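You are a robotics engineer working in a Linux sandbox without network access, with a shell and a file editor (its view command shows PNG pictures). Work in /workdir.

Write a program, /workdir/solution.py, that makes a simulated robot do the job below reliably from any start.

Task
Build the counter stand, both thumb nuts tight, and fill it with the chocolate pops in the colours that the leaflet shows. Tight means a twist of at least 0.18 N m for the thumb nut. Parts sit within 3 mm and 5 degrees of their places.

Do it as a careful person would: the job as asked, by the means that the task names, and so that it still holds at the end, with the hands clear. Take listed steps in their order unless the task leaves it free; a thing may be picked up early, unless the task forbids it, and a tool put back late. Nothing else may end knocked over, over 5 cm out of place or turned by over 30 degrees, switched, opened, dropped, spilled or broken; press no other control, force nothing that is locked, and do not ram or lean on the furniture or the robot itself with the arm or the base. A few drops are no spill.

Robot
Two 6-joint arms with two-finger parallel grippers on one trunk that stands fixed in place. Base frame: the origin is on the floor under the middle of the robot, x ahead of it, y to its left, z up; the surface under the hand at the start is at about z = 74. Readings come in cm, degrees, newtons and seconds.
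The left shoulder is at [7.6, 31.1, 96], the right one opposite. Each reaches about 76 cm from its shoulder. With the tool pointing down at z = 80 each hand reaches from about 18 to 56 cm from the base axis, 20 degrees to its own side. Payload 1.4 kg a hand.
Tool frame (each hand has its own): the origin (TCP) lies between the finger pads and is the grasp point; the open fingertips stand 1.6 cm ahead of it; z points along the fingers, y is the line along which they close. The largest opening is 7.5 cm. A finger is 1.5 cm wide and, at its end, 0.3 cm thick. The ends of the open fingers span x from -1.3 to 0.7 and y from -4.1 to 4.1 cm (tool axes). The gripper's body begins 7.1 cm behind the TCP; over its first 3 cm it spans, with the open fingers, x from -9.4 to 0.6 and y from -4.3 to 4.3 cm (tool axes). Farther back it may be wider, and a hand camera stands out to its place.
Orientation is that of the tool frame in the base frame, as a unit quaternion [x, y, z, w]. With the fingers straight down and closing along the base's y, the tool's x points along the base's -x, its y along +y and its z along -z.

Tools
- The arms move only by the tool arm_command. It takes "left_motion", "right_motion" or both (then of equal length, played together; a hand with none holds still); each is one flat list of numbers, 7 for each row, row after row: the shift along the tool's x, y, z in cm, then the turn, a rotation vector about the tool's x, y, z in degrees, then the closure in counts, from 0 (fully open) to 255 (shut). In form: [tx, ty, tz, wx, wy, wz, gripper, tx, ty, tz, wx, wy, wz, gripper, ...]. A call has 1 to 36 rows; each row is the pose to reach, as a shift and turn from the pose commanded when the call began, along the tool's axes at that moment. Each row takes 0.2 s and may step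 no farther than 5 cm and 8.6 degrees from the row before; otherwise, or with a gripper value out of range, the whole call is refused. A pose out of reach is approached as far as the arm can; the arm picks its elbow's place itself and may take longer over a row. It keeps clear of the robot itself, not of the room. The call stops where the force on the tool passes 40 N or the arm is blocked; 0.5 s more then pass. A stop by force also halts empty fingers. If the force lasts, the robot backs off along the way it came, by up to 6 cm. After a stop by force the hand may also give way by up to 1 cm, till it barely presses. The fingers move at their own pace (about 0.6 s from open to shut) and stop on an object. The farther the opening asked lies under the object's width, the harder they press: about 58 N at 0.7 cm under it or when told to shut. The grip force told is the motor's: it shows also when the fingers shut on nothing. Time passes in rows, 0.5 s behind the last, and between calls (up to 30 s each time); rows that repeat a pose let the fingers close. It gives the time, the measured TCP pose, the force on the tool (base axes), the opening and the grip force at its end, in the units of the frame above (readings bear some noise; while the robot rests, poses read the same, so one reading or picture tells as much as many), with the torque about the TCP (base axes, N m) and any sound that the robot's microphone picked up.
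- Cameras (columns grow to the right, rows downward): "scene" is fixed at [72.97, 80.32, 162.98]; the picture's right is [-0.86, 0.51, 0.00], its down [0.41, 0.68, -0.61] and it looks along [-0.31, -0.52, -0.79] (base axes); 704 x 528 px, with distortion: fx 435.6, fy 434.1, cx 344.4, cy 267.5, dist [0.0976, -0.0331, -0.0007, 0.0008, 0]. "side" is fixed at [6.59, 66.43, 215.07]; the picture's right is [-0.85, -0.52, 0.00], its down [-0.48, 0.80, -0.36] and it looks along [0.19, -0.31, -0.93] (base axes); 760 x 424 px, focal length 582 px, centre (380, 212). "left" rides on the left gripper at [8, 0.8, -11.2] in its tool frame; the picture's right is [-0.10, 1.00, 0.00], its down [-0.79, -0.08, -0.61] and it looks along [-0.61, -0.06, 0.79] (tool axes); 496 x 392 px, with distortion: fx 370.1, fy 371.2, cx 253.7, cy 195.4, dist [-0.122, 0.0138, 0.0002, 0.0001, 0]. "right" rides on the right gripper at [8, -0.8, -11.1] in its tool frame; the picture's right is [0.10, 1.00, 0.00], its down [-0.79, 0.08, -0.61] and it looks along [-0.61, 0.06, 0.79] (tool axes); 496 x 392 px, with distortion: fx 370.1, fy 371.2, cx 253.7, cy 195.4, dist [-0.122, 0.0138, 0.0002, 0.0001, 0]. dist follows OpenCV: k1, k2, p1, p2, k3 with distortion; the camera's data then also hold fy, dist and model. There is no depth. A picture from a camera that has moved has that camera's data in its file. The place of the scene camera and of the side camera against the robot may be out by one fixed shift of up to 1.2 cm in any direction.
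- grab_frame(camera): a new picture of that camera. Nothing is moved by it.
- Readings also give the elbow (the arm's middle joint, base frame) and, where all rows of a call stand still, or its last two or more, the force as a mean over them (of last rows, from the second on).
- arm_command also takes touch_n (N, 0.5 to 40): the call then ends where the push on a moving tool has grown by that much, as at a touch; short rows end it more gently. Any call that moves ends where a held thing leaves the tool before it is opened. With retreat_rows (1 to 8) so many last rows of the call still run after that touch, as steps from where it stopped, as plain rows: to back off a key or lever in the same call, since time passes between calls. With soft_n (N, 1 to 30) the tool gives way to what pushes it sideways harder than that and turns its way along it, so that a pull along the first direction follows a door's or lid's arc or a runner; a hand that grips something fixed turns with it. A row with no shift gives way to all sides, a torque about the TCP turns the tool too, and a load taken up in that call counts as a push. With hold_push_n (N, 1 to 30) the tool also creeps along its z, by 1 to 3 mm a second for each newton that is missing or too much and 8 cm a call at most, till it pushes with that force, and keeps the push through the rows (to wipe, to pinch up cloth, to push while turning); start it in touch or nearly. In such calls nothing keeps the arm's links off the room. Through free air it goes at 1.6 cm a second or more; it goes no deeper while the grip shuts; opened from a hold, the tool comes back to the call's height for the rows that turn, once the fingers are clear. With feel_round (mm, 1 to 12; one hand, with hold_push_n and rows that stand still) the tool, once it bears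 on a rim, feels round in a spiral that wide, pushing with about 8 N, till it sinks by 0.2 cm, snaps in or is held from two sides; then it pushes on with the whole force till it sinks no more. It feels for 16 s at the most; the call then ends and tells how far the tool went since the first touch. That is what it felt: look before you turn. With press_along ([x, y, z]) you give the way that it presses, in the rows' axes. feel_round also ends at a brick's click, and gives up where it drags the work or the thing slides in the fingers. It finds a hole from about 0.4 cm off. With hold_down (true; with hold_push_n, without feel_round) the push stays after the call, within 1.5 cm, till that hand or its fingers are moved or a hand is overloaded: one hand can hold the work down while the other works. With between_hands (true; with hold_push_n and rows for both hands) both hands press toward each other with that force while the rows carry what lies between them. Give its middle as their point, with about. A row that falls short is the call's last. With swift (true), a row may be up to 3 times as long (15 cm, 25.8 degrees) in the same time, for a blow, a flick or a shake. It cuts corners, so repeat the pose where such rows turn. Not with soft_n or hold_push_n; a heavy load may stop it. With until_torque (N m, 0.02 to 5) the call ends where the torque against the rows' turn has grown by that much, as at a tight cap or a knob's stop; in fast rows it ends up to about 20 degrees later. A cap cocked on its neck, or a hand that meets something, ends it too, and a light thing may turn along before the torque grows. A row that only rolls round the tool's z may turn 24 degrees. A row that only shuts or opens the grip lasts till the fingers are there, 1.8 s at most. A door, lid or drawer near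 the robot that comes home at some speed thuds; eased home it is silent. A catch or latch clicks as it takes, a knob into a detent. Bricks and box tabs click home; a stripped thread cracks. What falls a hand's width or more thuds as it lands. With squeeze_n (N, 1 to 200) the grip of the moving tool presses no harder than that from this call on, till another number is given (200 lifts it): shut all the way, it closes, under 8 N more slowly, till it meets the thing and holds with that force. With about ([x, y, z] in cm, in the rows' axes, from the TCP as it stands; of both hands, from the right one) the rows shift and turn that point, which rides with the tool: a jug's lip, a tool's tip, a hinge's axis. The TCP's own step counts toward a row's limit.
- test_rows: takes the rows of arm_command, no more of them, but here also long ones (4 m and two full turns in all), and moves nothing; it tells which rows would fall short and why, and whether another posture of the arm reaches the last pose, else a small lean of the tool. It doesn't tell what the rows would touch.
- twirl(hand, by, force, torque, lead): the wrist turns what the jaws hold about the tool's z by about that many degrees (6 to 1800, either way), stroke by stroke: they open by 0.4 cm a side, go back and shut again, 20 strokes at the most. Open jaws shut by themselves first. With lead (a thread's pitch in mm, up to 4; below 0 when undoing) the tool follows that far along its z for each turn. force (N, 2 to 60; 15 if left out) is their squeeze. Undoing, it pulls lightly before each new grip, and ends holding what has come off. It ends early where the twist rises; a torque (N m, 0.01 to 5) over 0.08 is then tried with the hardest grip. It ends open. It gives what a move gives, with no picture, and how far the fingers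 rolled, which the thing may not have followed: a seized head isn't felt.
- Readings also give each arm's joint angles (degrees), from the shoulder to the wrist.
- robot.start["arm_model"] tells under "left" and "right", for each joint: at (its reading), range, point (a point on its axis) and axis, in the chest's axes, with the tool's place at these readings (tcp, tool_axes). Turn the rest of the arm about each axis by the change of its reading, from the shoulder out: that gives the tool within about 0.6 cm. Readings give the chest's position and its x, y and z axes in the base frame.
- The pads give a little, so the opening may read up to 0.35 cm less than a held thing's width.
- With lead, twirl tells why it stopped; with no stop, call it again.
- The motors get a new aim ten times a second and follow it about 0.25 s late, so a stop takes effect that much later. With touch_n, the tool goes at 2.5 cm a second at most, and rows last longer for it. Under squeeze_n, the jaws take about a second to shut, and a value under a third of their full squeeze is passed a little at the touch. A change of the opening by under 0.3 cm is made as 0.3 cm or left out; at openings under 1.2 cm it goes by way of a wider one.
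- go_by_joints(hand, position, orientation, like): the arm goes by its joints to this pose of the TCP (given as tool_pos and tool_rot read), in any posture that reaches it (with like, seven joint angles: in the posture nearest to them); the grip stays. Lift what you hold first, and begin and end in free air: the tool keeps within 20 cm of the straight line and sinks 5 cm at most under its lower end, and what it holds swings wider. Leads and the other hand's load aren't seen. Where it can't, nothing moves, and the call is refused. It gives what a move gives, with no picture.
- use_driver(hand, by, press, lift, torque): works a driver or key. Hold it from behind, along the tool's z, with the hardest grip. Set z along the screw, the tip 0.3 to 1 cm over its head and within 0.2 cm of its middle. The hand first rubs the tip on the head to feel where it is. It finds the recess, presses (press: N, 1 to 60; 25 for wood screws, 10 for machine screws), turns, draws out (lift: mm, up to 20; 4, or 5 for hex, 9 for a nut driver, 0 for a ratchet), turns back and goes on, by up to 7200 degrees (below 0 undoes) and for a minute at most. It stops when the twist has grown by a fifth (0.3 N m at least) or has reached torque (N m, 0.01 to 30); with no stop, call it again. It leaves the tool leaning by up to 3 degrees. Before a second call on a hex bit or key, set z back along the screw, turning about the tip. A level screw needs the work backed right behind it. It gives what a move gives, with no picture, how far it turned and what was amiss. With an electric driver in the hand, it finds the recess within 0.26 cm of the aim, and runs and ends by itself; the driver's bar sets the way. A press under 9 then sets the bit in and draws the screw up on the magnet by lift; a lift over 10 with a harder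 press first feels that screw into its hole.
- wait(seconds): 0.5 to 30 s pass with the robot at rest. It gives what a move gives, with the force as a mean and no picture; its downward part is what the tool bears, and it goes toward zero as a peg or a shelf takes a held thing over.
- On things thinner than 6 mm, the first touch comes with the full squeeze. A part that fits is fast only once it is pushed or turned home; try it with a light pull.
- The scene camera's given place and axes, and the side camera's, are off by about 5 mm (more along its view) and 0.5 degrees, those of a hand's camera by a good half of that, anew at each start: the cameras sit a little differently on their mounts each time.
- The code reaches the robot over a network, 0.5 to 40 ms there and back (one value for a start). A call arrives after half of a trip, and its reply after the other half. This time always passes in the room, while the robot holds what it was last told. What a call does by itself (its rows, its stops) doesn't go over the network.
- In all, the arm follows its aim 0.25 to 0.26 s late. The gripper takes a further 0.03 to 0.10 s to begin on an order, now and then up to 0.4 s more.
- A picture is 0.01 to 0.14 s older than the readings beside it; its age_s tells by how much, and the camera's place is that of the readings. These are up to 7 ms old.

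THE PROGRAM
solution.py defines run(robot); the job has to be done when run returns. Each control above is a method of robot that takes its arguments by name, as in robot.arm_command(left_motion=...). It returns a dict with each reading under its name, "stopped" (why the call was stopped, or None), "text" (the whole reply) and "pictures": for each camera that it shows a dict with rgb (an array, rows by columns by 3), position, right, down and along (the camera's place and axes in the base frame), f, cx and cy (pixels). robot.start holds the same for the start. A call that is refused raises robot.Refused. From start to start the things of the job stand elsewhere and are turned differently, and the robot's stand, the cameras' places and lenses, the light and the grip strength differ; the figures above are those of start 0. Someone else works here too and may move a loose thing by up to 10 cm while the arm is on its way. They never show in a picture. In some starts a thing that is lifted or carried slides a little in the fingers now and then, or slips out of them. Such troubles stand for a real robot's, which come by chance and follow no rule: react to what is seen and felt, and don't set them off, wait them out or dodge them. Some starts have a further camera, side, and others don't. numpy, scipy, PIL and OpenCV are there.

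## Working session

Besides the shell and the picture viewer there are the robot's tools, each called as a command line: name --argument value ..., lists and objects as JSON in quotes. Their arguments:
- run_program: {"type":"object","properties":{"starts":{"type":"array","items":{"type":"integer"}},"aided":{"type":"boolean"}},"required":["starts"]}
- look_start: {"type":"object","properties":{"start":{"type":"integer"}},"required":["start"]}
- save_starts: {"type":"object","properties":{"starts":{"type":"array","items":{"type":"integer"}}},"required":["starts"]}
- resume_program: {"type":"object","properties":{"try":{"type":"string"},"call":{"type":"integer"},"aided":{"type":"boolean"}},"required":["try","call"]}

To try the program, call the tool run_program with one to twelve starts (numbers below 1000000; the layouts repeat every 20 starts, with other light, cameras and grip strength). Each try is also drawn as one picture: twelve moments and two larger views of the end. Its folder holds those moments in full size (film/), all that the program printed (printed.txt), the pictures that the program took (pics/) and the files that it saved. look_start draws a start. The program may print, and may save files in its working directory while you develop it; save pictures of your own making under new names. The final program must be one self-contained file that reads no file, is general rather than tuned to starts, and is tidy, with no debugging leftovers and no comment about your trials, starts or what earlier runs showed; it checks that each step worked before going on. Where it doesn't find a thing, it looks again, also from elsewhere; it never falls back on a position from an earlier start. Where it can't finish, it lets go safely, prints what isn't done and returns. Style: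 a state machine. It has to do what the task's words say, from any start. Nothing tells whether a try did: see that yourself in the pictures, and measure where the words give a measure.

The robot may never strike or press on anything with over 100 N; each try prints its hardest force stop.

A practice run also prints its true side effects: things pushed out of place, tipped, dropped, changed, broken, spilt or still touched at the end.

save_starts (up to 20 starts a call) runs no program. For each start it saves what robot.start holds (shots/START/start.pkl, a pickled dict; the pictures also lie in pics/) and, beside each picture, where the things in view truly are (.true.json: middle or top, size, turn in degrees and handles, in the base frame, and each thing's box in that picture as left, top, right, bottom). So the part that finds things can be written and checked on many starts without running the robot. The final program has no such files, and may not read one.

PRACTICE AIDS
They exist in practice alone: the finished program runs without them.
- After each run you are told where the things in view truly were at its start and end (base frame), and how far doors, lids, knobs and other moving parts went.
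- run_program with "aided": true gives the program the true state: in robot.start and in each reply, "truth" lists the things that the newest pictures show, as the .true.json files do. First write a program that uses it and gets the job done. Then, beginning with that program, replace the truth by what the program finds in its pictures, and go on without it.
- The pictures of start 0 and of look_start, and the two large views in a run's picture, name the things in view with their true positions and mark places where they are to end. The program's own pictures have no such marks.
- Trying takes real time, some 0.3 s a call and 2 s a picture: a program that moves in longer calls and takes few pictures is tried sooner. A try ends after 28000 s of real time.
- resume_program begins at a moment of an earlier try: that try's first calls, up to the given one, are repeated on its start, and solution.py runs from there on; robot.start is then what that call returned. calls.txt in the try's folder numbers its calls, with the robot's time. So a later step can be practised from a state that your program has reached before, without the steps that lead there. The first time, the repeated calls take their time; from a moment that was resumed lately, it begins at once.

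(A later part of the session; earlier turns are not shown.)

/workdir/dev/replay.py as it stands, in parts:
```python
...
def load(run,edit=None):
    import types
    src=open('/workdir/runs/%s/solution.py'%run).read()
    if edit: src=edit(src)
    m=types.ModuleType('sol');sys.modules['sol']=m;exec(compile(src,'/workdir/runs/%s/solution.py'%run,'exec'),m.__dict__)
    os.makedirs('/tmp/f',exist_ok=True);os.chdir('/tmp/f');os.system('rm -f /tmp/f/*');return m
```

View /workdir/runs/034_start308/film.png

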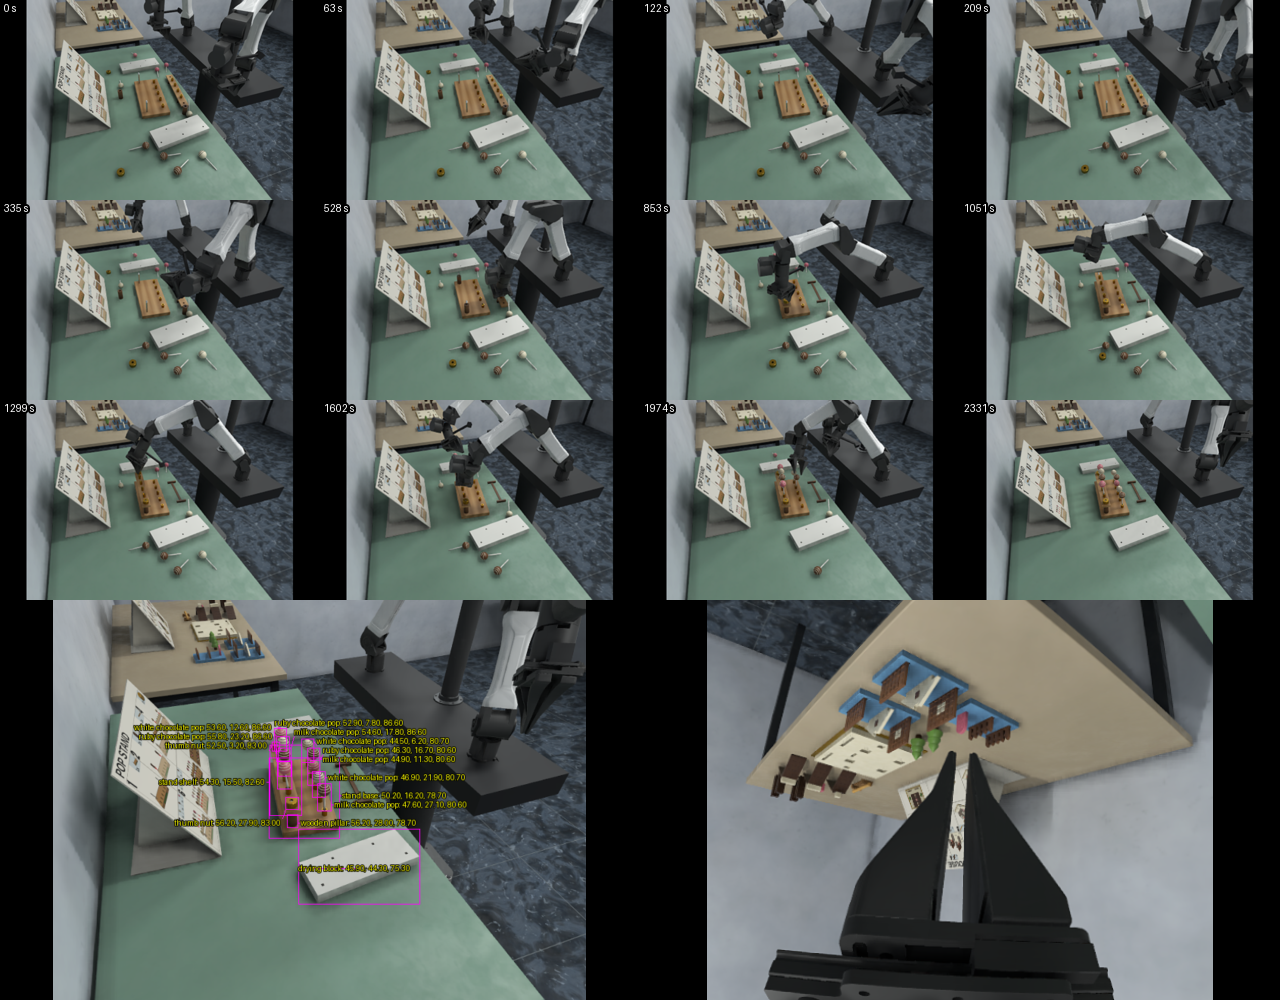

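run_program --starts '[320,321,322,323,324,325,326,327,328,329,330,331]'

```text
start 320: the program ran to its end; ended at 1633 s after 1014 calls; force stops 0; side effects: none; picture: runs/040_start320/film.png
truly, at the start (base frame, cm): stand base middle [44.3, 21.6, 78.7], turned -89.0 degrees; stand shelf middle [31.0, 20.0, 76.6], turned -90.0 degrees; wooden pillar middle [40.0, 44.7, 76.5], turned -98.0 degrees; wooden pillar middle [49.5, 1.6, 76.5], turned 83.0 degrees; milk chocolate pop middle [26.1, 38.2, 74.9], turned 176.0 degrees; white chocolate pop middle [57.2, 2.5, 74.9], turned -149.0 degrees; ruby chocolate pop middle [27.7, -1.5, 74.9], turned 34.0 degrees; milk chocolate pop middle [44.9, 68.0, 74.9], turned 52.0 degrees; white chocolate pop middle [32.0, 63.6, 74.9], turned 128.0 degrees; ruby chocolate pop middle [41.8, -21.9, 77.2], turned 38.0 degrees; milk chocolate pop middle [26.6, 47.0, 74.9], turned -122.0 degrees; white chocolate pop middle [54.8, 48.4, 74.9], turned 152.0 degrees; ruby chocolate pop middle [48.0, -23.7, 74.9], turned -79.0 degrees; thumb nut middle [63.6, 51.2, 74.8], turned -52.0 degrees; thumb nut middle [44.0, 0.0, 74.8], turned 163.0 degrees; drying block middle [41.5, 52.5, 75.3], turned -90.0 degrees
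truly, at the end (base frame, cm): stand base middle [44.3, 21.7, 78.7], turned -89.0 degrees; stand shelf middle [48.5, 21.8, 82.6], turned -90.0 degrees; wooden pillar middle [48.4, 34.2, 78.7], turned -100.0 degrees; wooden pillar middle [48.6, 9.2, 78.7], turned 92.0 degrees; milk chocolate pop middle [40.2, 32.3, 80.7], turned 59.0 degrees; white chocolate pop middle [48.2, 18.8, 86.6], turned -12.0 degrees; ruby chocolate pop middle [48.1, 29.7, 86.6], turned 54.0 degrees; milk chocolate pop middle [48.1, 24.2, 86.6], turned 7.0 degrees; white chocolate pop middle [39.8, 11.0, 80.6], turned 103.0 degrees; ruby chocolate pop middle [48.6, 13.3, 86.6], turned -157.0 degrees; milk chocolate pop middle [40.5, 16.3, 80.6], turned 108.0 degrees; white chocolate pop middle [40.3, 26.8, 80.6], turned 12.0 degrees; ruby chocolate pop middle [39.8, 21.9, 80.6], turned 171.0 degrees; thumb nut middle [48.6, 9.2, 83.0], turned -137.0 degrees; thumb nut middle [48.3, 34.2, 83.0], turned -176.0 degrees; drying block middle [41.5, 52.5, 75.3], turned -90.0 degrees
The stand is built and filled.

start 321: the program ran to its end; ended at 2080 s after 1336 calls; force stops 0; side effects: none; picture: runs/040_start321/film.png
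truly, at the start (base frame, cm): stand base middle [48.9, 12.3, 78.7], turned -87.0 degrees; stand shelf middle [34.6, 11.4, 76.6], turned -92.0 degrees; wooden pillar middle [63.1, 26.2, 76.5], turned 59.0 degrees; wooden pillar middle [43.1, -32.2, 76.5], turned 123.0 degrees; milk chocolate pop middle [31.3, 43.5, 74.9], turned -176.0 degrees; white chocolate pop middle [56.8, -11.0, 74.9], turned 146.0 degrees; ruby chocolate pop middle [33.7, -29.8, 74.9], turned -129.0 degrees; milk chocolate pop middle [58.7, 54.9, 74.9], turned -31.0 degrees; white chocolate pop middle [34.9, 31.8, 74.9], turned -109.0 degrees; ruby chocolate pop middle [35.8, -12.4, 74.9], turned 76.0 degrees; milk chocolate pop middle [61.1, 35.0, 74.9], turned -80.0 degrees; white chocolate pop middle [63.3, 13.1, 74.9], turned -41.0 degrees; ruby chocolate pop middle [63.3, -1.4, 74.9], turned -70.0 degrees; thumb nut middle [41.1, 54.9, 74.8], turned -143.0 degrees; thumb nut middle [45.4, -9.3, 74.8], turned 123.0 degrees; drying block middle [46.5, 42.5, 75.3], turned -90.0 degrees
truly, at the end (base frame, cm): stand base middle [49.1, 11.9, 78.7], turned -87.0 degrees; stand shelf middle [53.3, 12.1, 82.6], turned -87.0 degrees; wooden pillar middle [52.7, 24.6, 78.7], turned 60.0 degrees; wooden pillar middle [54.0, -0.3, 78.7], turned 148.0 degrees; milk chocolate pop middle [44.5, 22.3, 80.7], turned 52.0 degrees; white chocolate pop middle [45.6, 1.3, 80.6], turned 166.0 degrees; ruby chocolate pop middle [52.6, 19.9, 86.6], turned 14.0 degrees; milk chocolate pop middle [52.9, 14.5, 86.6], turned -4.0 degrees; white chocolate pop middle [53.2, 9.1, 86.6], turned -20.0 degrees; ruby chocolate pop middle [53.4, 4.3, 86.6], turned 135.0 degrees; milk chocolate pop middle [45.5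, 6.6, 80.6], turned 120.0 degrees; white chocolate pop middle [44.6, 16.7, 80.6], turned -11.0 degrees; ruby chocolate pop middle [45.1, 11.5, 80.7], turned 79.0 degrees; thumb nut middle [52.6, 24.7, 83.0], turned 157.0 degrees; thumb nut middle [54.0, -0.3, 83.0], turned 168.0 degrees; drying block middle [46.5, 42.5, 75.3], turned -90.0 degrees
put: stopped in row 5 (right hand): the held thing left the tool
The stand is built and filled.

start 322: the program ran to its end; ended at 1930 s after 1220 calls; force stops 0; side effects: none; picture: runs/040_start322/film.png
truly, at the start (base frame, cm): stand base middle [50.8, 20.6, 78.7], turned -90.0 degrees; stand shelf middle [34.4, 15.0, 76.6], turned -92.0 degrees; wooden pillar middle [61.3, 7.0, 76.5], turned -102.0 degrees; wooden pillar middle [51.3, -22.5, 76.5], turned -75.0 degrees; milk chocolate pop middle [64.5, 28.7, 75.4], turned -63.0 degrees; white chocolate pop middle [36.7, -5.0, 74.9], turned 118.0 degrees; ruby chocolate pop middle [36.5, -26.0, 74.9], turned -94.0 degrees; milk chocolate pop middle [62.0, 40.9, 74.9], turned -99.0 degrees; white chocolate pop middle [32.4, 45.4, 74.9], turned 72.0 degrees; ruby chocolate pop middle [53.2, -5.0, 75.0], turned 42.0 degrees; milk chocolate pop middle [56.7, 47.3, 74.9], turned -101.0 degrees; white chocolate pop middle [48.5, 42.1, 74.9], turned -85.0 degrees; ruby chocolate pop middle [32.7, -19.2, 74.9], turned -137.0 degrees; thumb nut middle [75.4, 45.5, 74.8], turned 127.0 degrees; thumb nut middle [57.3, -3.6, 74.8], turned 40.0 degrees; drying block middle [46.5, -12.5, 75.3], turned -90.0 degrees
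truly, at the end (base frame, cm): stand base middle [51.1, 20.6, 78.7], turned -91.0 degrees; stand shelf middle [55.3, 20.5, 82.6], turned 89.0 degrees; wooden pillar middle [55.6, 33.1, 78.7], turned -81.0 degrees; wooden pillar middle [55.1, 8.1, 78.7], turned -6.0 degrees; milk chocolate pop middle [55.1, 23.0, 86.6], turned 4.0 degrees; white chocolate pop middle [46.5, 10.2, 80.6], turned 138.0 degrees; ruby chocolate pop middle [55.5, 28.2, 86.6], turned 12.0 degrees; milk chocolate pop middle [46.6, 15.0, 80.6], turned 10.0 degrees; white chocolate pop middle [47.1, 25.7, 80.6], turned 25.0 degrees; ruby chocolate pop middle [47.2, 20.7, 80.7], turned 90.0 degrees; milk chocolate pop middle [47.0, 31.2, 80.7], turned -98.0 degrees; white chocolate pop middle [54.9, 18.0, 86.6], turned -6.0 degrees; ruby chocolate pop middle [54.9, 12.2, 86.6], turned -11.0 degrees; thumb nut middle [55.6, 33.0, 83.0], turned 109.0 degrees; thumb nut middle [55.1, 8.0, 83.0], turned 11.0 degrees; drying block middle [47.3, 55.4, 75.3], turned -84.0 degrees
The stand is built and filled.

start 323: the program ran to its end; ended at 1677 s after 1048 calls; force stops 0; side effects: none; picture: runs/040_start323/film.png
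truly, at the start (base frame, cm): stand base middle [42.5, 28.5, 78.7], turned -91.0 degrees; stand shelf middle [27.7, 27.9, 76.6], turned 90.0 degrees; wooden pillar middle [59.8, 46.5, 76.5], turned -28.0 degrees; wooden pillar middle [36.2, -20.0, 76.5], turned -98.0 degrees; milk chocolate pop middle [37.3, 49.6, 74.9], turned 52.0 degrees; white chocolate pop middle [31.5, 6.7, 74.9], turned -90.0 degrees; ruby chocolate pop middle [47.7, -14.8, 74.9], turned -96.0 degrees; milk chocolate pop middle [56.8, 35.4, 74.9], turned 76.0 degrees; white chocolate pop middle [33.0, 78.0, 74.9], turned -144.0 degrees; ruby chocolate pop middle [62.8, 6.2, 74.9], turned -84.0 degrees; milk chocolate pop middle [45.9, 76.6, 74.9], turned -72.0 degrees; white chocolate pop middle [59.3, 57.5, 74.9], turned 94.0 degrees; ruby chocolate pop middle [55.3, 25.4, 74.9], turned -160.0 degrees; thumb nut middle [56.4, 70.7, 74.8], turned 176.0 degrees; thumb nut middle [40.2, 9.4, 74.8], turned 96.0 degrees; drying block middle [43.5, -4.7, 75.3], turned -86.0 degrees
truly, at the end (base frame, cm): stand base middle [42.4, 28.5, 78.7], turned -91.0 degrees; stand shelf middle [46.6, 28.4, 82.6], turned -91.0 degrees; wooden pillar middle [46.9, 40.8, 78.7], turned -5.0 degrees; wooden pillar middle [46.5, 15.8, 78.7], turned -26.0 degrees; milk chocolate pop middle [38.4, 39.0, 80.7], turned 34.0 degrees; white chocolate pop middle [46.3, 25.9, 86.6], turned 105.0 degrees; ruby chocolate pop middle [38.6, 28.5, 80.6], turned -5.0 degrees; milk chocolate pop middle [38.0, 22.9, 80.7], turned -4.0 degrees; white chocolate pop middle [37.8, 17.4, 80.6], turned 167.0 degrees; ruby chocolate pop middle [46.5, 19.9, 86.6], turned -6.0 degrees; milk chocolate pop middle [46.4, 30.8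, 86.6], turned 9.0 degrees; white chocolate pop middle [38.5, 33.8, 80.7], turned 5.0 degrees; ruby chocolate pop middle [47.1, 36.3, 86.6], turned 31.0 degrees; thumb nut middle [46.4, 15.9, 83.0], turned 54.0 degrees; thumb nut middle [46.9, 40.9, 83.0], turned 128.0 degrees; shelf rest middle [29.6, 27.6, 74.6], turned -85.0 degrees
The stand is built and filled.

start 324: the program ran to its end; ended at 1598 s after 1022 calls; force stops 0; side effects: none; picture: runs/040_start324/film.png
truly, at the start (base frame, cm): stand base middle [44.0, 10.0, 78.7], turned -90.0 degrees; stand shelf middle [31.5, 6.8, 76.6], turned -92.0 degrees; wooden pillar middle [62.1, 9.4, 76.5], turned 128.0 degrees; wooden pillar middle [60.8, -4.7, 76.5], turned 40.0 degrees; milk chocolate pop middle [41.5, 32.7, 74.9], turned 114.0 degrees; white chocolate pop middle [52.1, -32.4, 74.9], turned -60.0 degrees; ruby chocolate pop middle [55.4, 3.5, 74.9], turned -177.0 degrees; milk chocolate pop middle [42.5, 41.4, 76.5], turned 177.0 degrees; white chocolate pop middle [28.8, 35.5, 74.9], turned 99.0 degrees; ruby chocolate pop middle [49.5, -12.2, 74.9], turned -149.0 degrees; milk chocolate pop middle [29.2, 28.5, 74.9], turned -142.0 degrees; white chocolate pop middle [59.2, 20.0, 74.9], turned 155.0 degrees; ruby chocolate pop middle [35.0, -12.1, 74.9], turned 83.0 degrees; thumb nut middle [53.9, 28.8, 74.8], turned -28.0 degrees; thumb nut middle [39.2, -38.1, 74.8], turned -151.0 degrees; shelf rest middle [31.5, 6.8, 74.6], turned -92.0 degrees
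truly, at the end (base frame, cm): stand base middle [44.6, 10.2, 78.7], turned -91.0 degrees; stand shelf middle [48.8, 10.1, 82.6], turned -91.0 degrees; wooden pillar middle [48.9, 22.7, 78.7], turned 179.0 degrees; wooden pillar middle [48.6, -2.3, 78.7], turned 41.0 degrees; milk chocolate pop middle [40.7, 20.9, 80.7], turned 41.0 degrees; white chocolate pop middle [48.6, 7.1, 86.6], turned 57.0 degrees; ruby chocolate pop middle [48.3, 2.0, 86.6], turned -15.0 degrees; milk chocolate pop middle [49.2, 12.9, 86.6], turned 104.0 degrees; white chocolate pop middle [40.7, 15.7, 80.6], turned 99.0 degrees; ruby chocolate pop middle [40.5, 10.5, 80.7], turned 137.0 degrees; milk chocolate pop middle [40.7, 4.8, 80.6], turned 80.0 degrees; white chocolate pop middle [40.4, -0.3, 80.6], turned 127.0 degrees; ruby chocolate pop middle [49.2, 18.1, 86.6], turned 103.0 degrees; thumb nut middle [48.9, 22.6, 83.0], turned -67.0 degrees; thumb nut middle [48.6, -2.4, 83.0], turned -57.0 degrees; drying block middle [47.1, 47.0, 75.3], turned -103.0 degrees
The stand is built and filled.

start 325: the program ran to its end; ended at 1928 s after 1120 calls; force stops 0; side effects: none; picture: runs/040_start325/film.png
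truly, at the start (base frame, cm): stand base middle [44.0, 40.0, 78.7], turned -90.0 degrees; stand shelf middle [28.5, 28.2, 76.4], turned -89.0 degrees; wooden pillar middle [56.1, 41.0, 76.5], turned 168.0 degrees; wooden pillar middle [54.0, 28.3, 76.5], turned 164.0 degrees; milk chocolate pop middle [58.4, 55.9, 74.9], turned -69.0 degrees; white chocolate pop middle [26.6, 9.2, 74.9], turned 10.0 degrees; ruby chocolate pop middle [29.9, -2.6, 74.9], turned 138.0 degrees; milk chocolate pop middle [35.7, 61.3, 74.9], turned -62.0 degrees; white chocolate pop middle [26.1, 75.5, 74.9], turned 160.0 degrees; ruby chocolate pop middle [45.9, -7.7, 74.9], turned 36.0 degrees; milk chocolate pop middle [26.4, 64.8, 74.9], turned -22.0 degrees; white chocolate pop middle [30.9, 86.6, 74.9], turned 93.0 degrees; ruby chocolate pop middle [59.2, 25.3, 74.9], turned -2.0 degrees; thumb nut middle [46.7, 86.2, 74.8], turned 7.0 degrees; thumb nut middle [40.8, 16.2, 74.8], turned 82.0 degrees; drying block middle [41.5, 7.5, 75.3], turned -90.0 degrees
truly, at the end (base frame, cm): stand base middle [44.1, 40.1, 78.7], turned -90.0 degrees; stand shelf middle [48.4, 40.0, 82.6], turned 90.0 degrees; wooden pillar middle [48.3, 27.5, 78.7], turned 157.0 degrees; wooden pillar middle [48.4, 52.6, 78.7], turned -156.0 degrees; milk chocolate pop middle [39.8, 35.0, 80.6], turned 170.0 degrees; white chocolate pop middle [48.3, 37.7, 86.6], turned 65.0 degrees; ruby chocolate pop middle [48.1, 48.3, 86.6], turned 175.0 degrees; milk chocolate pop middle [48.7, 42.9, 86.6], turned -176.0 degrees; white chocolate pop middle [40.1, 45.8, 80.6], turned 11.0 degrees; ruby chocolate pop middle [39.8, 39.7, 80.6], turned -168.0 degrees; milk chocolate pop middle [39.7, 50.6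, 80.6], turned 44.0 degrees; white chocolate pop middle [39.9, 29.6, 80.7], turned 160.0 degrees; ruby chocolate pop middle [48.7, 32.0, 86.6], turned 110.0 degrees; thumb nut middle [48.2, 27.5, 83.0], turned -103.0 degrees; thumb nut middle [48.4, 52.5, 83.0], turned 162.0 degrees; plain end wall middle [30.3, -65.5, 76.9], turned -90.0 degrees
The stand is built and filled.

start 326: the program ran to its end; ended at 4071 s after 2466 calls; force stops 0; side effects: none; picture: runs/040_start326/film.png
truly, at the start (base frame, cm): stand base middle [48.0, 29.3, 78.7], turned -90.0 degrees; stand shelf middle [34.9, 26.0, 76.6], turned -84.0 degrees; wooden pillar middle [58.9, 37.8, 76.5], turned 8.0 degrees; wooden pillar middle [45.6, -23.9, 76.5], turned -63.0 degrees; milk chocolate pop middle [59.7, 30.8, 74.9], turned 15.0 degrees; white chocolate pop middle [63.7, 1.2, 74.9], turned 7.0 degrees; ruby chocolate pop middle [62.5, 14.9, 74.9], turned -58.0 degrees; milk chocolate pop middle [40.8, 47.9, 76.2], turned -150.0 degrees; white chocolate pop middle [46.0, 73.3, 74.9], turned 9.0 degrees; ruby chocolate pop middle [38.6, -1.1, 74.9], turned -101.0 degrees; milk chocolate pop middle [72.4, 54.3, 74.9], turned 9.0 degrees; white chocolate pop middle [66.5, 53.9, 74.9], turned -140.0 degrees; ruby chocolate pop middle [48.3, -15.7, 74.9], turned -88.0 degrees; thumb nut middle [29.4, 48.7, 74.8], turned 9.0 degrees; thumb nut middle [47.5, 7.1, 74.8], turned -116.0 degrees; drying block middle [46.5, -7.5, 75.3], turned -90.0 degrees
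truly, at the end (base frame, cm): stand base middle [47.8, 29.3, 78.7], turned -90.0 degrees; stand shelf middle [52.0, 29.3, 82.6], turned 90.0 degrees; wooden pillar middle [52.1, 41.8, 78.7], turned 6.0 degrees; wooden pillar middle [52.0, 16.9, 78.7], turned -73.0 degrees; milk chocolate pop middle [52.1, 31.7, 86.6], turned 53.0 degrees; white chocolate pop middle [43.8, 18.3, 80.6], turned 72.0 degrees; ruby chocolate pop middle [51.7, 21.5, 86.6], turned 163.0 degrees; milk chocolate pop middle [40.8, 47.9, 76.2], turned -150.0 degrees; white chocolate pop middle [52.0, 27.0, 86.6], turned 42.0 degrees; ruby chocolate pop middle [43.8, 29.2, 80.7], turned 26.0 degrees; milk chocolate pop middle [72.4, 54.3, 74.9], turned 9.0 degrees; white chocolate pop middle [43.7, 34.4, 80.6], turned 122.0 degrees; ruby chocolate pop middle [52.4, 37.3, 86.6], turned 32.0 degrees; thumb nut middle [52.0, 16.8, 83.0], turned -140.0 degrees; thumb nut middle [52.1, 41.8, 83.0], turned -95.0 degrees; drying block middle [46.5, 57.5, 75.3], turned -90.0 degrees
choose: no milk was found
choose: no milk was found
choose: no milk was found
pick: the fingers were held up on their way to the milk
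choose: no milk was found
choose: no milk was found
choose: no milk was found
choose: no milk was found
choose: no milk was found
choose: no milk was found
choose: no milk was found
choose: no milk was found
choose: no milk was found
choose: no milk was found
choose: no milk was found
choose: no milk was found
choose: no milk was found
choose: no milk was found
choose: no milk was found
choose: no milk was found
choose: no milk was found
choose: no milk was found
choose: no milk was found
Not done: milk at y = +11 cm, milk at y = -5 cm

start 327: the program ran to its end; ended at 1666 s after 1050 calls; force stops 0; side effects: none; picture: runs/040_start327/film.png
truly, at the start (base frame, cm): stand base middle [43.7, 7.7, 78.7], turned -88.0 degrees; stand shelf middle [30.8, 11.5, 76.6], turned -93.0 degrees; wooden pillar middle [49.4, 56.2, 76.5], turned -159.0 degrees; wooden pillar middle [32.1, -12.0, 76.5], turned 125.0 degrees; milk chocolate pop middle [38.8, 53.1, 74.9], turned -24.0 degrees; white chocolate pop middle [25.4, -31.7, 74.7], turned 43.0 degrees; ruby chocolate pop middle [60.1, -5.0, 74.9], turned 28.0 degrees; milk chocolate pop middle [44.4, 33.5, 74.9], turned -108.0 degrees; white chocolate pop middle [58.8, 47.5, 74.9], turned -58.0 degrees; ruby chocolate pop middle [40.9, -32.7, 74.9], turned -11.0 degrees; milk chocolate pop middle [55.6, 38.0, 74.9], turned -30.0 degrees; white chocolate pop middle [60.5, 18.6, 74.9], turned 57.0 degrees; ruby chocolate pop middle [45.8, -12.3, 74.9], turned -96.0 degrees; thumb nut middle [57.9, 8.8, 74.8], turned 33.0 degrees; thumb nut middle [46.3, -38.5, 74.8], turned -90.0 degrees; drying block middle [41.5, 42.5, 75.3], turned -90.0 degrees
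truly, at the end (base frame, cm): stand base middle [43.9, 7.8, 78.7], turned -88.0 degrees; stand shelf middle [48.1, 8.0, 82.6], turned -88.0 degrees; wooden pillar middle [48.6, -4.6, 78.7], turned 133.0 degrees; wooden pillar middle [47.7, 20.5, 78.7], turned 180.0 degrees; milk chocolate pop middle [47.8, 11.1, 86.6], turned -11.0 degrees; white chocolate pop middle [40.2, -2.7, 80.6], turned 155.0 degrees; ruby chocolate pop middle [40.0, 7.4, 80.6], turned 51.0 degrees; milk chocolate pop middle [39.4, 18.3, 80.7], turned -76.0 degrees; white chocolate pop middle [48.0, 5.0, 86.6], turned -92.0 degrees; ruby chocolate pop middle [48.4, -0.4, 86.6], turned 42.0 degrees; milk chocolate pop middle [39.9, 2.7, 80.6], turned 127.0 degrees; white chocolate pop middle [39.4, 13.2, 80.7], turned 129.0 degrees; ruby chocolate pop middle [47.5, 16.2, 86.6], turned -9.0 degrees; thumb nut middle [47.7, 20.5, 83.0], turned 66.0 degrees; thumb nut middle [48.6, -4.5, 83.0], turned -49.0 degrees; drying block middle [41.5, 42.5, 75.3], turned -90.0 degrees
The stand is built and filled.

start 328: the program ran to its end; ended at 2417 s after 1489 calls; force stops 0; side effects: none; picture: runs/040_start328/film.png
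truly, at the start (base frame, cm): stand base middle [50.0, 16.2, 78.7], turned -97.0 degrees; stand shelf middle [34.5, 15.7, 76.6], turned -97.0 degrees; wooden pillar middle [37.9, 33.4, 76.5], turned -137.0 degrees; wooden pillar middle [65.2, 10.4, 76.5], turned -57.0 degrees; milk chocolate pop middle [52.0, 59.7, 74.9], turned 119.0 degrees; white chocolate pop middle [62.6, -2.0, 74.9], turned 174.0 degrees; ruby chocolate pop middle [37.9, -5.7, 74.9], turned -14.0 degrees; milk chocolate pop middle [65.1, 46.0, 74.9], turned -99.0 degrees; white chocolate pop middle [41.6, 60.9, 74.9], turned 17.0 degrees; ruby chocolate pop middle [30.4, -9.1, 74.9], turned -22.0 degrees; milk chocolate pop middle [54.2, 53.9, 74.9], turned 86.0 degrees; white chocolate pop middle [36.1, 33.9, 77.7], turned 97.0 degrees; ruby chocolate pop middle [45.7, -35.3, 74.9], turned -174.0 degrees; thumb nut middle [74.4, 54.2, 74.8], turned -153.0 degrees; thumb nut middle [67.2, -17.0, 74.8], turned -141.0 degrees; drying block middle [45.9, 44.3, 75.3], turned -85.0 degrees
truly, at the end (base frame, cm): stand base middle [50.2, 16.3, 78.7], turned -98.0 degrees; stand shelf middle [54.4, 15.6, 82.6], turned -98.0 degrees; wooden pillar middle [52.6, 3.2, 78.7], turned 99.0 degrees; wooden pillar middle [56.2, 28.0, 78.7], turned -64.0 degrees; milk chocolate pop middle [47.5, 27.2, 80.6], turned -24.0 degrees; white chocolate pop middle [44.1, 6.2, 80.6], turned 148.0 degrees; ruby chocolate pop middle [55.5, 23.3, 86.6], turned 24.0 degrees; milk chocolate pop middle [54.8, 17.9, 86.6], turned 10.0 degrees; white chocolate pop middle [53.9, 12.6, 86.6], turned 3.0 degrees; ruby chocolate pop middle [52.9, 7.6, 86.6], turned -172.0 degrees; milk chocolate pop middle [44.9,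 11.6, 80.6], turned 169.0 degrees; white chocolate pop middle [46.8, 21.9, 80.6], turned 111.0 degrees; ruby chocolate pop middle [46.3, 16.6, 80.6], turned 100.0 degrees; thumb nut middle [52.6, 3.3, 83.0], turned 174.0 degrees; thumb nut middle [56.1, 28.0, 83.0], turned -145.0 degrees; drying block middle [45.9, 44.3, 75.3], turned -85.0 degrees
The stand is built and filled.

start 329: the program ran to its end; ended at 1964 s after 1286 calls; force stops 0; side effects: none; picture: runs/040_start329/film.png
truly, at the start (base frame, cm): stand base middle [55.0, 13.2, 78.7], turned -92.0 degrees; stand shelf middle [42.9, 14.8, 76.6], turned -88.0 degrees; wooden pillar middle [69.6, 25.0, 76.5], turned -121.0 degrees; wooden pillar middle [48.8, -30.2, 76.5], turned -160.0 degrees; milk chocolate pop middle [73.8, 49.1, 74.9], turned -167.0 degrees; white chocolate pop middle [70.3, -9.7, 74.9], turned -137.0 degrees; ruby chocolate pop middle [40.5, -31.9, 74.9], turned -179.0 degrees; milk chocolate pop middle [54.7, 34.8, 74.9], turned -65.0 degrees; white chocolate pop middle [58.9, 62.0, 74.9], turned 16.0 degrees; ruby chocolate pop middle [68.5, 12.3, 74.9], turned 85.0 degrees; milk chocolate pop middle [44.3, 37.9, 74.9], turned -157.0 degrees; white chocolate pop middle [51.7, 50.1, 79.1], turned -35.0 degrees; ruby chocolate pop middle [36.5, -4.4, 74.9], turned -8.0 degrees; thumb nut middle [37.7, 34.1, 74.8], turned -36.0 degrees; thumb nut middle [48.9, -8.0, 74.8], turned -141.0 degrees; drying block middle [51.5, -17.5, 75.3], turned -90.0 degrees
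truly, at the end (base frame, cm): stand base middle [55.5, 14.0, 78.7], turned -94.0 degrees; stand shelf middle [59.7, 13.8, 82.6], turned -94.0 degrees; wooden pillar middle [60.6, 26.1, 78.7], turned -98.0 degrees; wooden pillar middle [58.8, 1.3, 78.7], turned -176.0 degrees; milk chocolate pop middle [51.2, 9.2, 80.6], turned 118.0 degrees; white chocolate pop middle [50.2, 3.7, 80.6], turned -151.0 degrees; ruby chocolate pop middle [60.3, 22.2, 86.6], turned 146.0 degrees; milk chocolate pop middle [59.8, 16.1, 86.6], turned 2.0 degrees; white chocolate pop middle [51.6, 19.5, 80.7], turned 3.0 degrees; ruby chocolate pop middle [59.4, 5.9, 86.6], turned 96.0 degrees; milk chocolate pop middle [52.2, 24.9, 80.7], turned 14.0 degrees; white chocolate pop middle [59.9, 11.0, 86.6], turned -116.0 degrees; ruby chocolate pop middle [51.5, 14.0, 80.6], turned 67.0 degrees; thumb nut middle [60.6, 26.2, 83.0], turned -127.0 degrees; thumb nut middle [58.8, 1.3, 83.0], turned -157.0 degrees; drying block middle [51.5, 47.8, 75.3], turned -89.0 degrees
screw: the nut is not seen on its rod
screw: the nut is not seen on its rod
The stand is built and filled.

start 330: the program ran to its end; ended at 1676 s after 1068 calls; force stops 0; side effects: none; picture: runs/040_start330/film.png
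truly, at the start (base frame, cm): stand base middle [50.3, 7.6, 78.7], turned -89.0 degrees; stand shelf middle [37.9, 11.1, 76.6], turned -91.0 degrees; wooden pillar middle [62.5, 34.8, 76.5], turned -145.0 degrees; wooden pillar middle [40.5, -32.8, 76.5], turned 156.0 degrees; milk chocolate pop middle [62.6, 20.0, 74.9], turned 171.0 degrees; white chocolate pop middle [32.0, -8.6, 74.9], turned 120.0 degrees; ruby chocolate pop middle [31.7, -14.6, 74.8], turned 104.0 degrees; milk chocolate pop middle [34.8, 33.0, 74.9], turned -134.0 degrees; white chocolate pop middle [71.5, 43.2, 74.9], turned -122.0 degrees; ruby chocolate pop middle [64.2, 4.7, 74.9], turned -123.0 degrees; milk chocolate pop middle [50.2, 51.7, 75.0], turned -178.0 degrees; white chocolate pop middle [52.0, 30.4, 74.9], turned 33.0 degrees; ruby chocolate pop middle [30.6, -27.3, 74.7], turned 47.0 degrees; thumb nut middle [37.3, 51.1, 74.8], turned 108.0 degrees; thumb nut middle [58.3, -13.0, 74.8], turned 12.0 degrees; drying block middle [46.5, -22.5, 75.3], turned -90.0 degrees
truly, at the end (base frame, cm): stand base middle [50.4, 7.6, 78.7], turned -91.0 degrees; stand shelf middle [54.6, 7.5, 82.6], turned -91.0 degrees; wooden pillar middle [54.7, 20.0, 78.7], turned -157.0 degrees; wooden pillar middle [54.4, -4.8, 78.7], turned -116.0 degrees; milk chocolate pop middle [46.2, 2.2, 80.7], turned 129.0 degrees; white chocolate pop middle [54.5, 5.2, 86.6], turned 124.0 degrees; ruby chocolate pop middle [55.0, 15.6, 86.6], turned 105.0 degrees; milk chocolate pop middle [46.1, 18.2, 80.7], turned -2.0 degrees; white chocolate pop middle [46.2, -3.3, 80.7], turned 129.0 degrees; ruby chocolate pop middle [54.5, -1.0, 86.6], turned -15.0 degrees; milk chocolate pop middle [54.5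, 9.8, 86.6], turned 157.0 degrees; white chocolate pop middle [46.0, 12.8, 80.6], turned 0.0 degrees; ruby chocolate pop middle [46.4, 7.4, 80.6], turned 72.0 degrees; thumb nut middle [54.7, 20.1, 83.0], turned 38.0 degrees; thumb nut middle [54.5, -4.9, 83.0], turned 0.0 degrees; drying block middle [46.5, 42.5, 75.3], turned -90.0 degrees
The stand is built and filled.

start 331: the program ran to its end; ended at 1730 s after 1052 calls; force stops 0; side effects: none; picture: runs/040_start331/film.png
truly, at the start (base frame, cm): stand base middle [37.8, 32.0, 78.7], turned 90.0 degrees; stand shelf middle [25.6, 36.5, 76.6], turned -89.0 degrees; wooden pillar middle [54.4, 49.3, 76.5], turned 22.0 degrees; wooden pillar middle [53.3, -8.0, 76.5], turned 9.0 degrees; milk chocolate pop middle [68.9, 56.9, 74.9], turned -149.0 degrees; white chocolate pop middle [20.9, 13.5, 74.7], turned 92.0 degrees; ruby chocolate pop middle [52.1, 22.0, 74.9], turned 69.0 degrees; milk chocolate pop middle [54.8, 37.3, 74.9], turned -54.0 degrees; white chocolate pop middle [57.5, 72.5, 74.9], turned -173.0 degrees; ruby chocolate pop middle [40.8, -4.5, 74.9], turned -88.0 degrees; milk chocolate pop middle [23.8, 58.7, 74.9], turned 50.0 degrees; white chocolate pop middle [46.5, 78.0, 74.9], turned -135.0 degrees; ruby chocolate pop middle [53.5, 8.5, 74.9], turned -107.0 degrees; thumb nut middle [66.1, 67.6, 74.8], turned 139.0 degrees; thumb nut middle [24.2, -9.9, 74.8], turned -50.0 degrees; drying block middle [42.4, 3.5, 75.3], turned -93.0 degrees
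truly, at the end (base frame, cm): stand base middle [37.7, 32.0, 78.7], turned 89.0 degrees; stand shelf middle [33.6, 32.1, 82.6], turned -91.0 degrees; wooden pillar middle [33.3, 19.5, 78.7], turned 9.0 degrees; wooden pillar middle [33.8, 44.6, 78.7], turned 138.0 degrees; milk chocolate pop middle [41.8, 37.6, 80.6], turned 169.0 degrees; white chocolate pop middle [41.9, 42.4, 80.6], turned 165.0 degrees; ruby chocolate pop middle [33.1, 24.3, 86.6], turned 22.0 degrees; milk chocolate pop middle [33.5, 29.8, 86.6], turned 167.0 degrees; white chocolate pop middle [41.9, 26.6, 80.7], turned 171.0 degrees; ruby chocolate pop middle [34.0, 39.9, 86.6], turned 43.0 degrees; milk chocolate pop middle [41.8, 20.9, 80.7], turned -28.0 degrees; white chocolate pop middle [33.5, 35.1, 86.6], turned 175.0 degrees; ruby chocolate pop middle [42.1, 32.1, 80.7], turned 142.0 degrees; thumb nut middle [33.8, 44.5, 83.0], turned 169.0 degrees; thumb nut middle [33.2, 19.6, 83.0], turned -30.0 degrees; shelf rest middle [25.6, 36.5, 74.6], turned -89.0 degrees
pick: the milk lies otherwise than planned for
The stand is built and filled.
```

```bash
cd /workdir; cmp solution.py dev/solution_034.py && echo same; head -1 dev/end034.txt
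```

```text
same
308 B 50.2 16.2 78.7 -98;S 54.3 15.5 82.6 -99;P 52.4 3.2 78.7;P 56.2 28.0 78.7;m 47.6 27.1 80.6;w 44.5 6.2 80.7;r 55.8 23.2 86.6;m 54.6 17.8 86.6;w 53.6 12.6 86.6;r 52.9 7.8 86.6;m 44.9 11.3 80.6;w 46.9 21.9 80.7;r 46.3 16.7 80.6;N 52.5 3.2 83.0;N 56.2 27.9 83.0
```

```bash
cd /workdir; ls runs/040_start326/pics | wc -l; ls runs/040_start326/pics | sed -n '1,3p;$p'; sed -n 95,200p src/p8.py; grep -n "def " src/p6.py | tr '\n' ' ' | cut -c1-1500
```

```text
1378
000_left.json
000_left.png
000_right.json
997_left.png
            most = rounds * (2 if self.thing.kind in FLAVOURS else 4)
            self.plan = self.drags[self.thing.kind] < most and self.planner.drag(self.thing, self.scene.solids(self.thing))
            if self.plan:
                return self.drag
        return None

    # ---- the states

    def start(self):
        for hand in HANDS:
            self.scene.measure_fingers(hand)
        self.scene.find_stand()
        for hand in HANDS:
            self.scene.calibrate(hand)
        return self.survey

    def survey(self):
        scene = self.scene
        try:
            scene.sweep(scene.cells())
            scene.take_stock()
        finally:
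            scene.pictures = []
        if not self.slots:
            pops = [Slot(flavour, *at, SOCKET) for flavour, at in zip(scene.read_leaflet(), SOCKETS)]
            far = {slot: min(norm(self.place(slot).pose[:3, 3] - shoulder(hand)) for hand in HANDS) for slot in pops}
            self.slots = FRAME + sorted(pops, key=lambda slot: (-slot.z, -far[slot]))
        fixed = solids_of('base', scene.stand) + [s for thing in scene.fixtures for s in thing.solids] + self.finished_stand()
        self.awkward = [thing for thing in scene.loose if thing.kind in FLAVOURS + ('nut',)
                        and not self.planner.can_take(thing, fixed)]
        return self.choose

    def choose(self):
        scene = self.scene
        waiting = [slot for slot in self.slots if slot not in self.done and (slot in FRAME or self.setbacks[slot] < PATIENCE)]
        if not waiting or self.setbacks[waiting[0]] >= PATIENCE:
            return self.check
        self.slot = slot = waiting[0]
        if slot in scene.mounted:
            return self.screw
        for thing in scene.loose:
            thing.level()
        for thing in self.awkward:
            homes = [home for home in waiting if home.kind == thing.kind]
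            state = thing in scene.loose and homes and (self.plan_relay([thing], homes[-1]) or self.plan_drag([thing], 1))
            if state:
                return state
        things = [thing for thing in scene.loose if thing.kind == slot.kind]
        if not things:
            raise Setback('no %s was found' % slot.kind)
        state = (self.plan_direct(things, slot) or self.plan_relay(things, slot) or self.plan_drag(things, 2)
                 or self.plan_relay(things, slot, bold=True) or self.plan_drag(things, 3))
        if state:
            return state
        neighbours = [other for other in scene.loose if other not in things + self.awkward
                      and min(norm(other.point - thing.point) for thing in things) < 12]
        self.awkward += neighbours
        raise (PoorPlan if neighbours else Setback)('no %s can be taken' % slot.kind)

    def drag(self):
        self.drags[self.thing.kind] += 1
        self.hands.drag(self.thing, self.plan)
        return self.survey

    def pick(self):
        self.hands.pick(self.thing, self.plan)
        return self.set_down if self.resting else self.put

    def set_down(self):
        self.hands.set_down(self.resting)
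        return self.choose

    def put(self):
        """Puts the held thing in its place. One that slips out right over it may have fallen in, which recover looks into."""
        scene, hands, slot, hand, place = self.scene, self.hands, self.slot, self.hands.hold.hand, self.place(self.slot)
        if hands.plan_put(place) is None:
            return self.put_aside
        try:
            seat = hands.insert(place)
        except Setback:
            if not hands.holding() and norm((self.rig.tool(hand) - place.pose)[:2, 3]) < 4:
                scene.mounted[slot] = Thing(slot.kind, inv(scene.stand) @ place.pose)
            raise
        hands.let_go()
        scene.mounted[slot] = Thing(slot.kind, seat)
        self.confirm(slot, seat, hands.look_at_work(hand))
        if slot.kind != 'nut':
            self.done.add(slot)
        return self.choose

    def put_aside(self):
        """Chooses where to set the held thing down, so as to take it anew."""
        scene, hold = self.scene, self.hands.hold
        spots, solids, thing = scene.spots, scene.solids(), Thing(hold.kind, hold.origin)
        plan = self.planner.relay({hold.hand: hold.grips}, thing, self.place(self.slot), spots, solids, self.finished_stand())
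        if plan:
            self.resting = Place(plan.target, 0.5, ANY_SPIN)
        else:
            self.resting = hold.kind != 'shelf' and self.planner.anywhere(hold, spots, solids) or Place(hold.origin, 0.5, NO_SPIN)
        return self.set_down

    def screw(self):
        self.hands.screw(self.slot)
        self.done.add(self.slot)
        return self.choose

8:    def __init__(self, rig): 15:    def stand(self): 19:    def built(self): 24:    def stand_shape(self): 33:    def solids(self, but=None): 39:    def unexplored(self): 47:    def look(self, hand, held=None, roughly=False): 53:    def register(self, picture, held=None, roughly=False): 80:    def update(self, pictures): 89:    def go_to_best(self, hand, postures, merits, solids): 94:    def look_from(self, hand, postures, merits, solids, roughly=False): 99:    def share_in_view(self, hand, cameras, points): 105:    def measure_fingers(self, hand): 117:    def base_views(self, hand, T, near): 123:    def find_stand(self, hands=HANDS): 147:    def calibrate(self, hand, count=6): 159:    def cells(self): 164:    def sweep(self, cells, times=2): 166:        def shown(hand, cameras): 188:    def close_look(self, points, near, solids, hands=HANDS, facing=EZ, earlier=()): 201:    def find_fixtures(self, view): 215:    def find_shelf(self, view): 229:    def take_stock(self): 247:    def read_leaflet(self): 
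```

View /workdir/runs/040_start326/film.png

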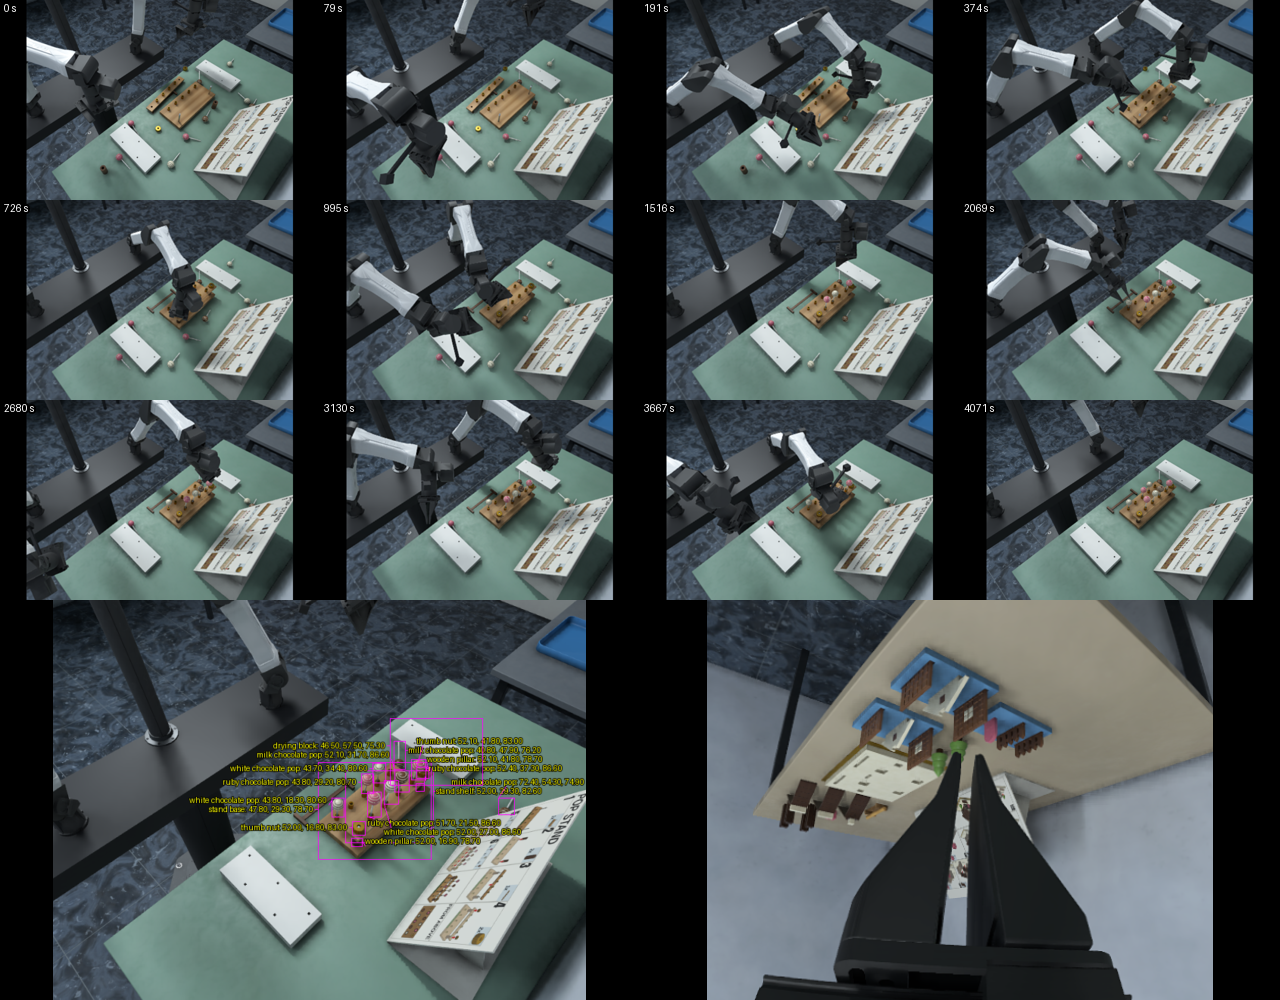

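```bash
cd /workdir; sed -n '/def take_stock/,/def read_leaflet/p' src/p6.py; grep -n "^def \|^class " src/p3.py | tr '\n' ' ' | cut -c1-900; echo; grep -n "milk" src/p[1-6].py | cut -c1-190; sed -n '/^def find_small/,/^def [a-z_]*(/p' src/p3.py | head -70
```

```text
    def take_stock(self):
        """Makes out everything that lies about, but for a nut left on a rod, and looks closer at what is doubtful."""
        view = Overhead(self.stand[:2, 3] - [26, 64], self.stand[:2, 3] + [34, 64])
        self.loose = [thing for thing in self.loose if thing.kind == 'nut' and thing.point[2] > TABLE + SHELF_TOP]
        self.update(self.pictures)
        self.find_fixtures(view)
        if not any(thing.kind == 'shelf' for thing in self.built):
            self.find_shelf(view)
        large = self.solids()
        small = spot(self.pictures, view, large, self.leaflet)
        doubtful = [thing for thing in small if thing.merit < 0.5 or not thing.whole or thing.point[2] > TABLE + 3]
        for thing in doubtful:
            for _ in range(2):
                around = thing.point + 5 * heading(np.arange(0, 360, 60)) * (thing.kind in FLAVOURS) + EZ
                self.pictures.append(self.close_look(around, 22, large, earlier=self.pictures[-1:]))
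        self.loose += spot(self.update(self.pictures), view, large, self.leaflet) if doubtful else small
        self.spots = bare_spots(self.pictures, view)

    def read_leaflet(self):
5:class Overhead: 48:def rectangle(half_x, half_y, rim=1.6): 55:def woodwork(picture): 59:def match_stand(pictures, view, yaws=np.arange(-90, 90, 4)): 71:def aim_at_stand(picture, shape, stand, reach=90): 82:def match_box(pictures, view, paint, half_x, half_y, height, count, known=()): 94:def match_leaflet(pictures, view): 104:def nearest_views(pictures, point, count=5): 109:def agreement(fit): 115:def filling(picture, piece, T): 123:def likeness(pictures, kind, fit): 133:def find_stick(pictures, ball, flavour, directions): 153:def seek_ball(picture, flavour, T, doubt, reach): 174:def borne_out(fit, pieces, spare=12): 180:def refit_pop(pictures, flavour, T, doubt, reach, ground=None): 193:def refit(pictures, kind, T, doubt, reach): 202:def shows_stick(picture, flavour, T): 207:def crosswise(eyes, others, point): 213:def fit_pop(pictures, flavour, ball): 230:def blobs(pictures, view): 246

src/p2.py:39:FLAVOURS = ('milk', 'white', 'ruby')
src/p2.py:120:    'milk': lambda r, b, v: above(r, .27, .02) * above(b + .75 * r, .13, .015) * below(b, .04, .015),
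src/p3.py:227:LOOKALIKES = ('pillar', 'milk')
src/p3.py:233:    for height in SMALL['milk'][1]:
src/p3.py:324:    return [('white' if r < 0.17 else 'ruby' if b > -0.08 else 'milk') for r, b in zip(red, blue)]
```

```bash
cd /workdir; cat > dev/v326.py <<'E'
import json,glob,cv2,numpy as np
d='/workdir/runs/040_start326/pics/';out=[]
for P in([59.7+2.9,30.8+.8,75.5],[72.4+2.9,54.3+.4,75.5],[40.8-2.4,47.9-1.4,75.5]):
    row=[]
    for f in sorted(glob.glob(d+'*.json'),key=lambda f:int(f.split('/')[-1].split('_')[0])):
        n=int(f.split('/')[-1].split('_')[0])
        if n>110 or 'left' not in f and 'right' not in f: continue
        c=json.load(open(f));v=np.array(P)-c['position'];z=v@c['along'];u=np.array([v@c['right'],v@c['down']])/z*c['f']+[c['cx'],c['cy']]
        if z>5 and 50<u[0]<446 and 50<u[1]<260 and len(row)<6:
            im=cv2.imread(f[:-4]+'png');x,y=u.astype(int);row.append(cv2.resize(im[y-50:y+50,x-50:x+50],(170,170)))
    out.append(np.hstack(row+[np.zeros((170,170,3),np.uint8)]*(6-len(row))))
cv2.imwrite('/tmp/v326.png',np.vstack(out))
E
python3 dev/v326.py
```

```text
(no output)
```

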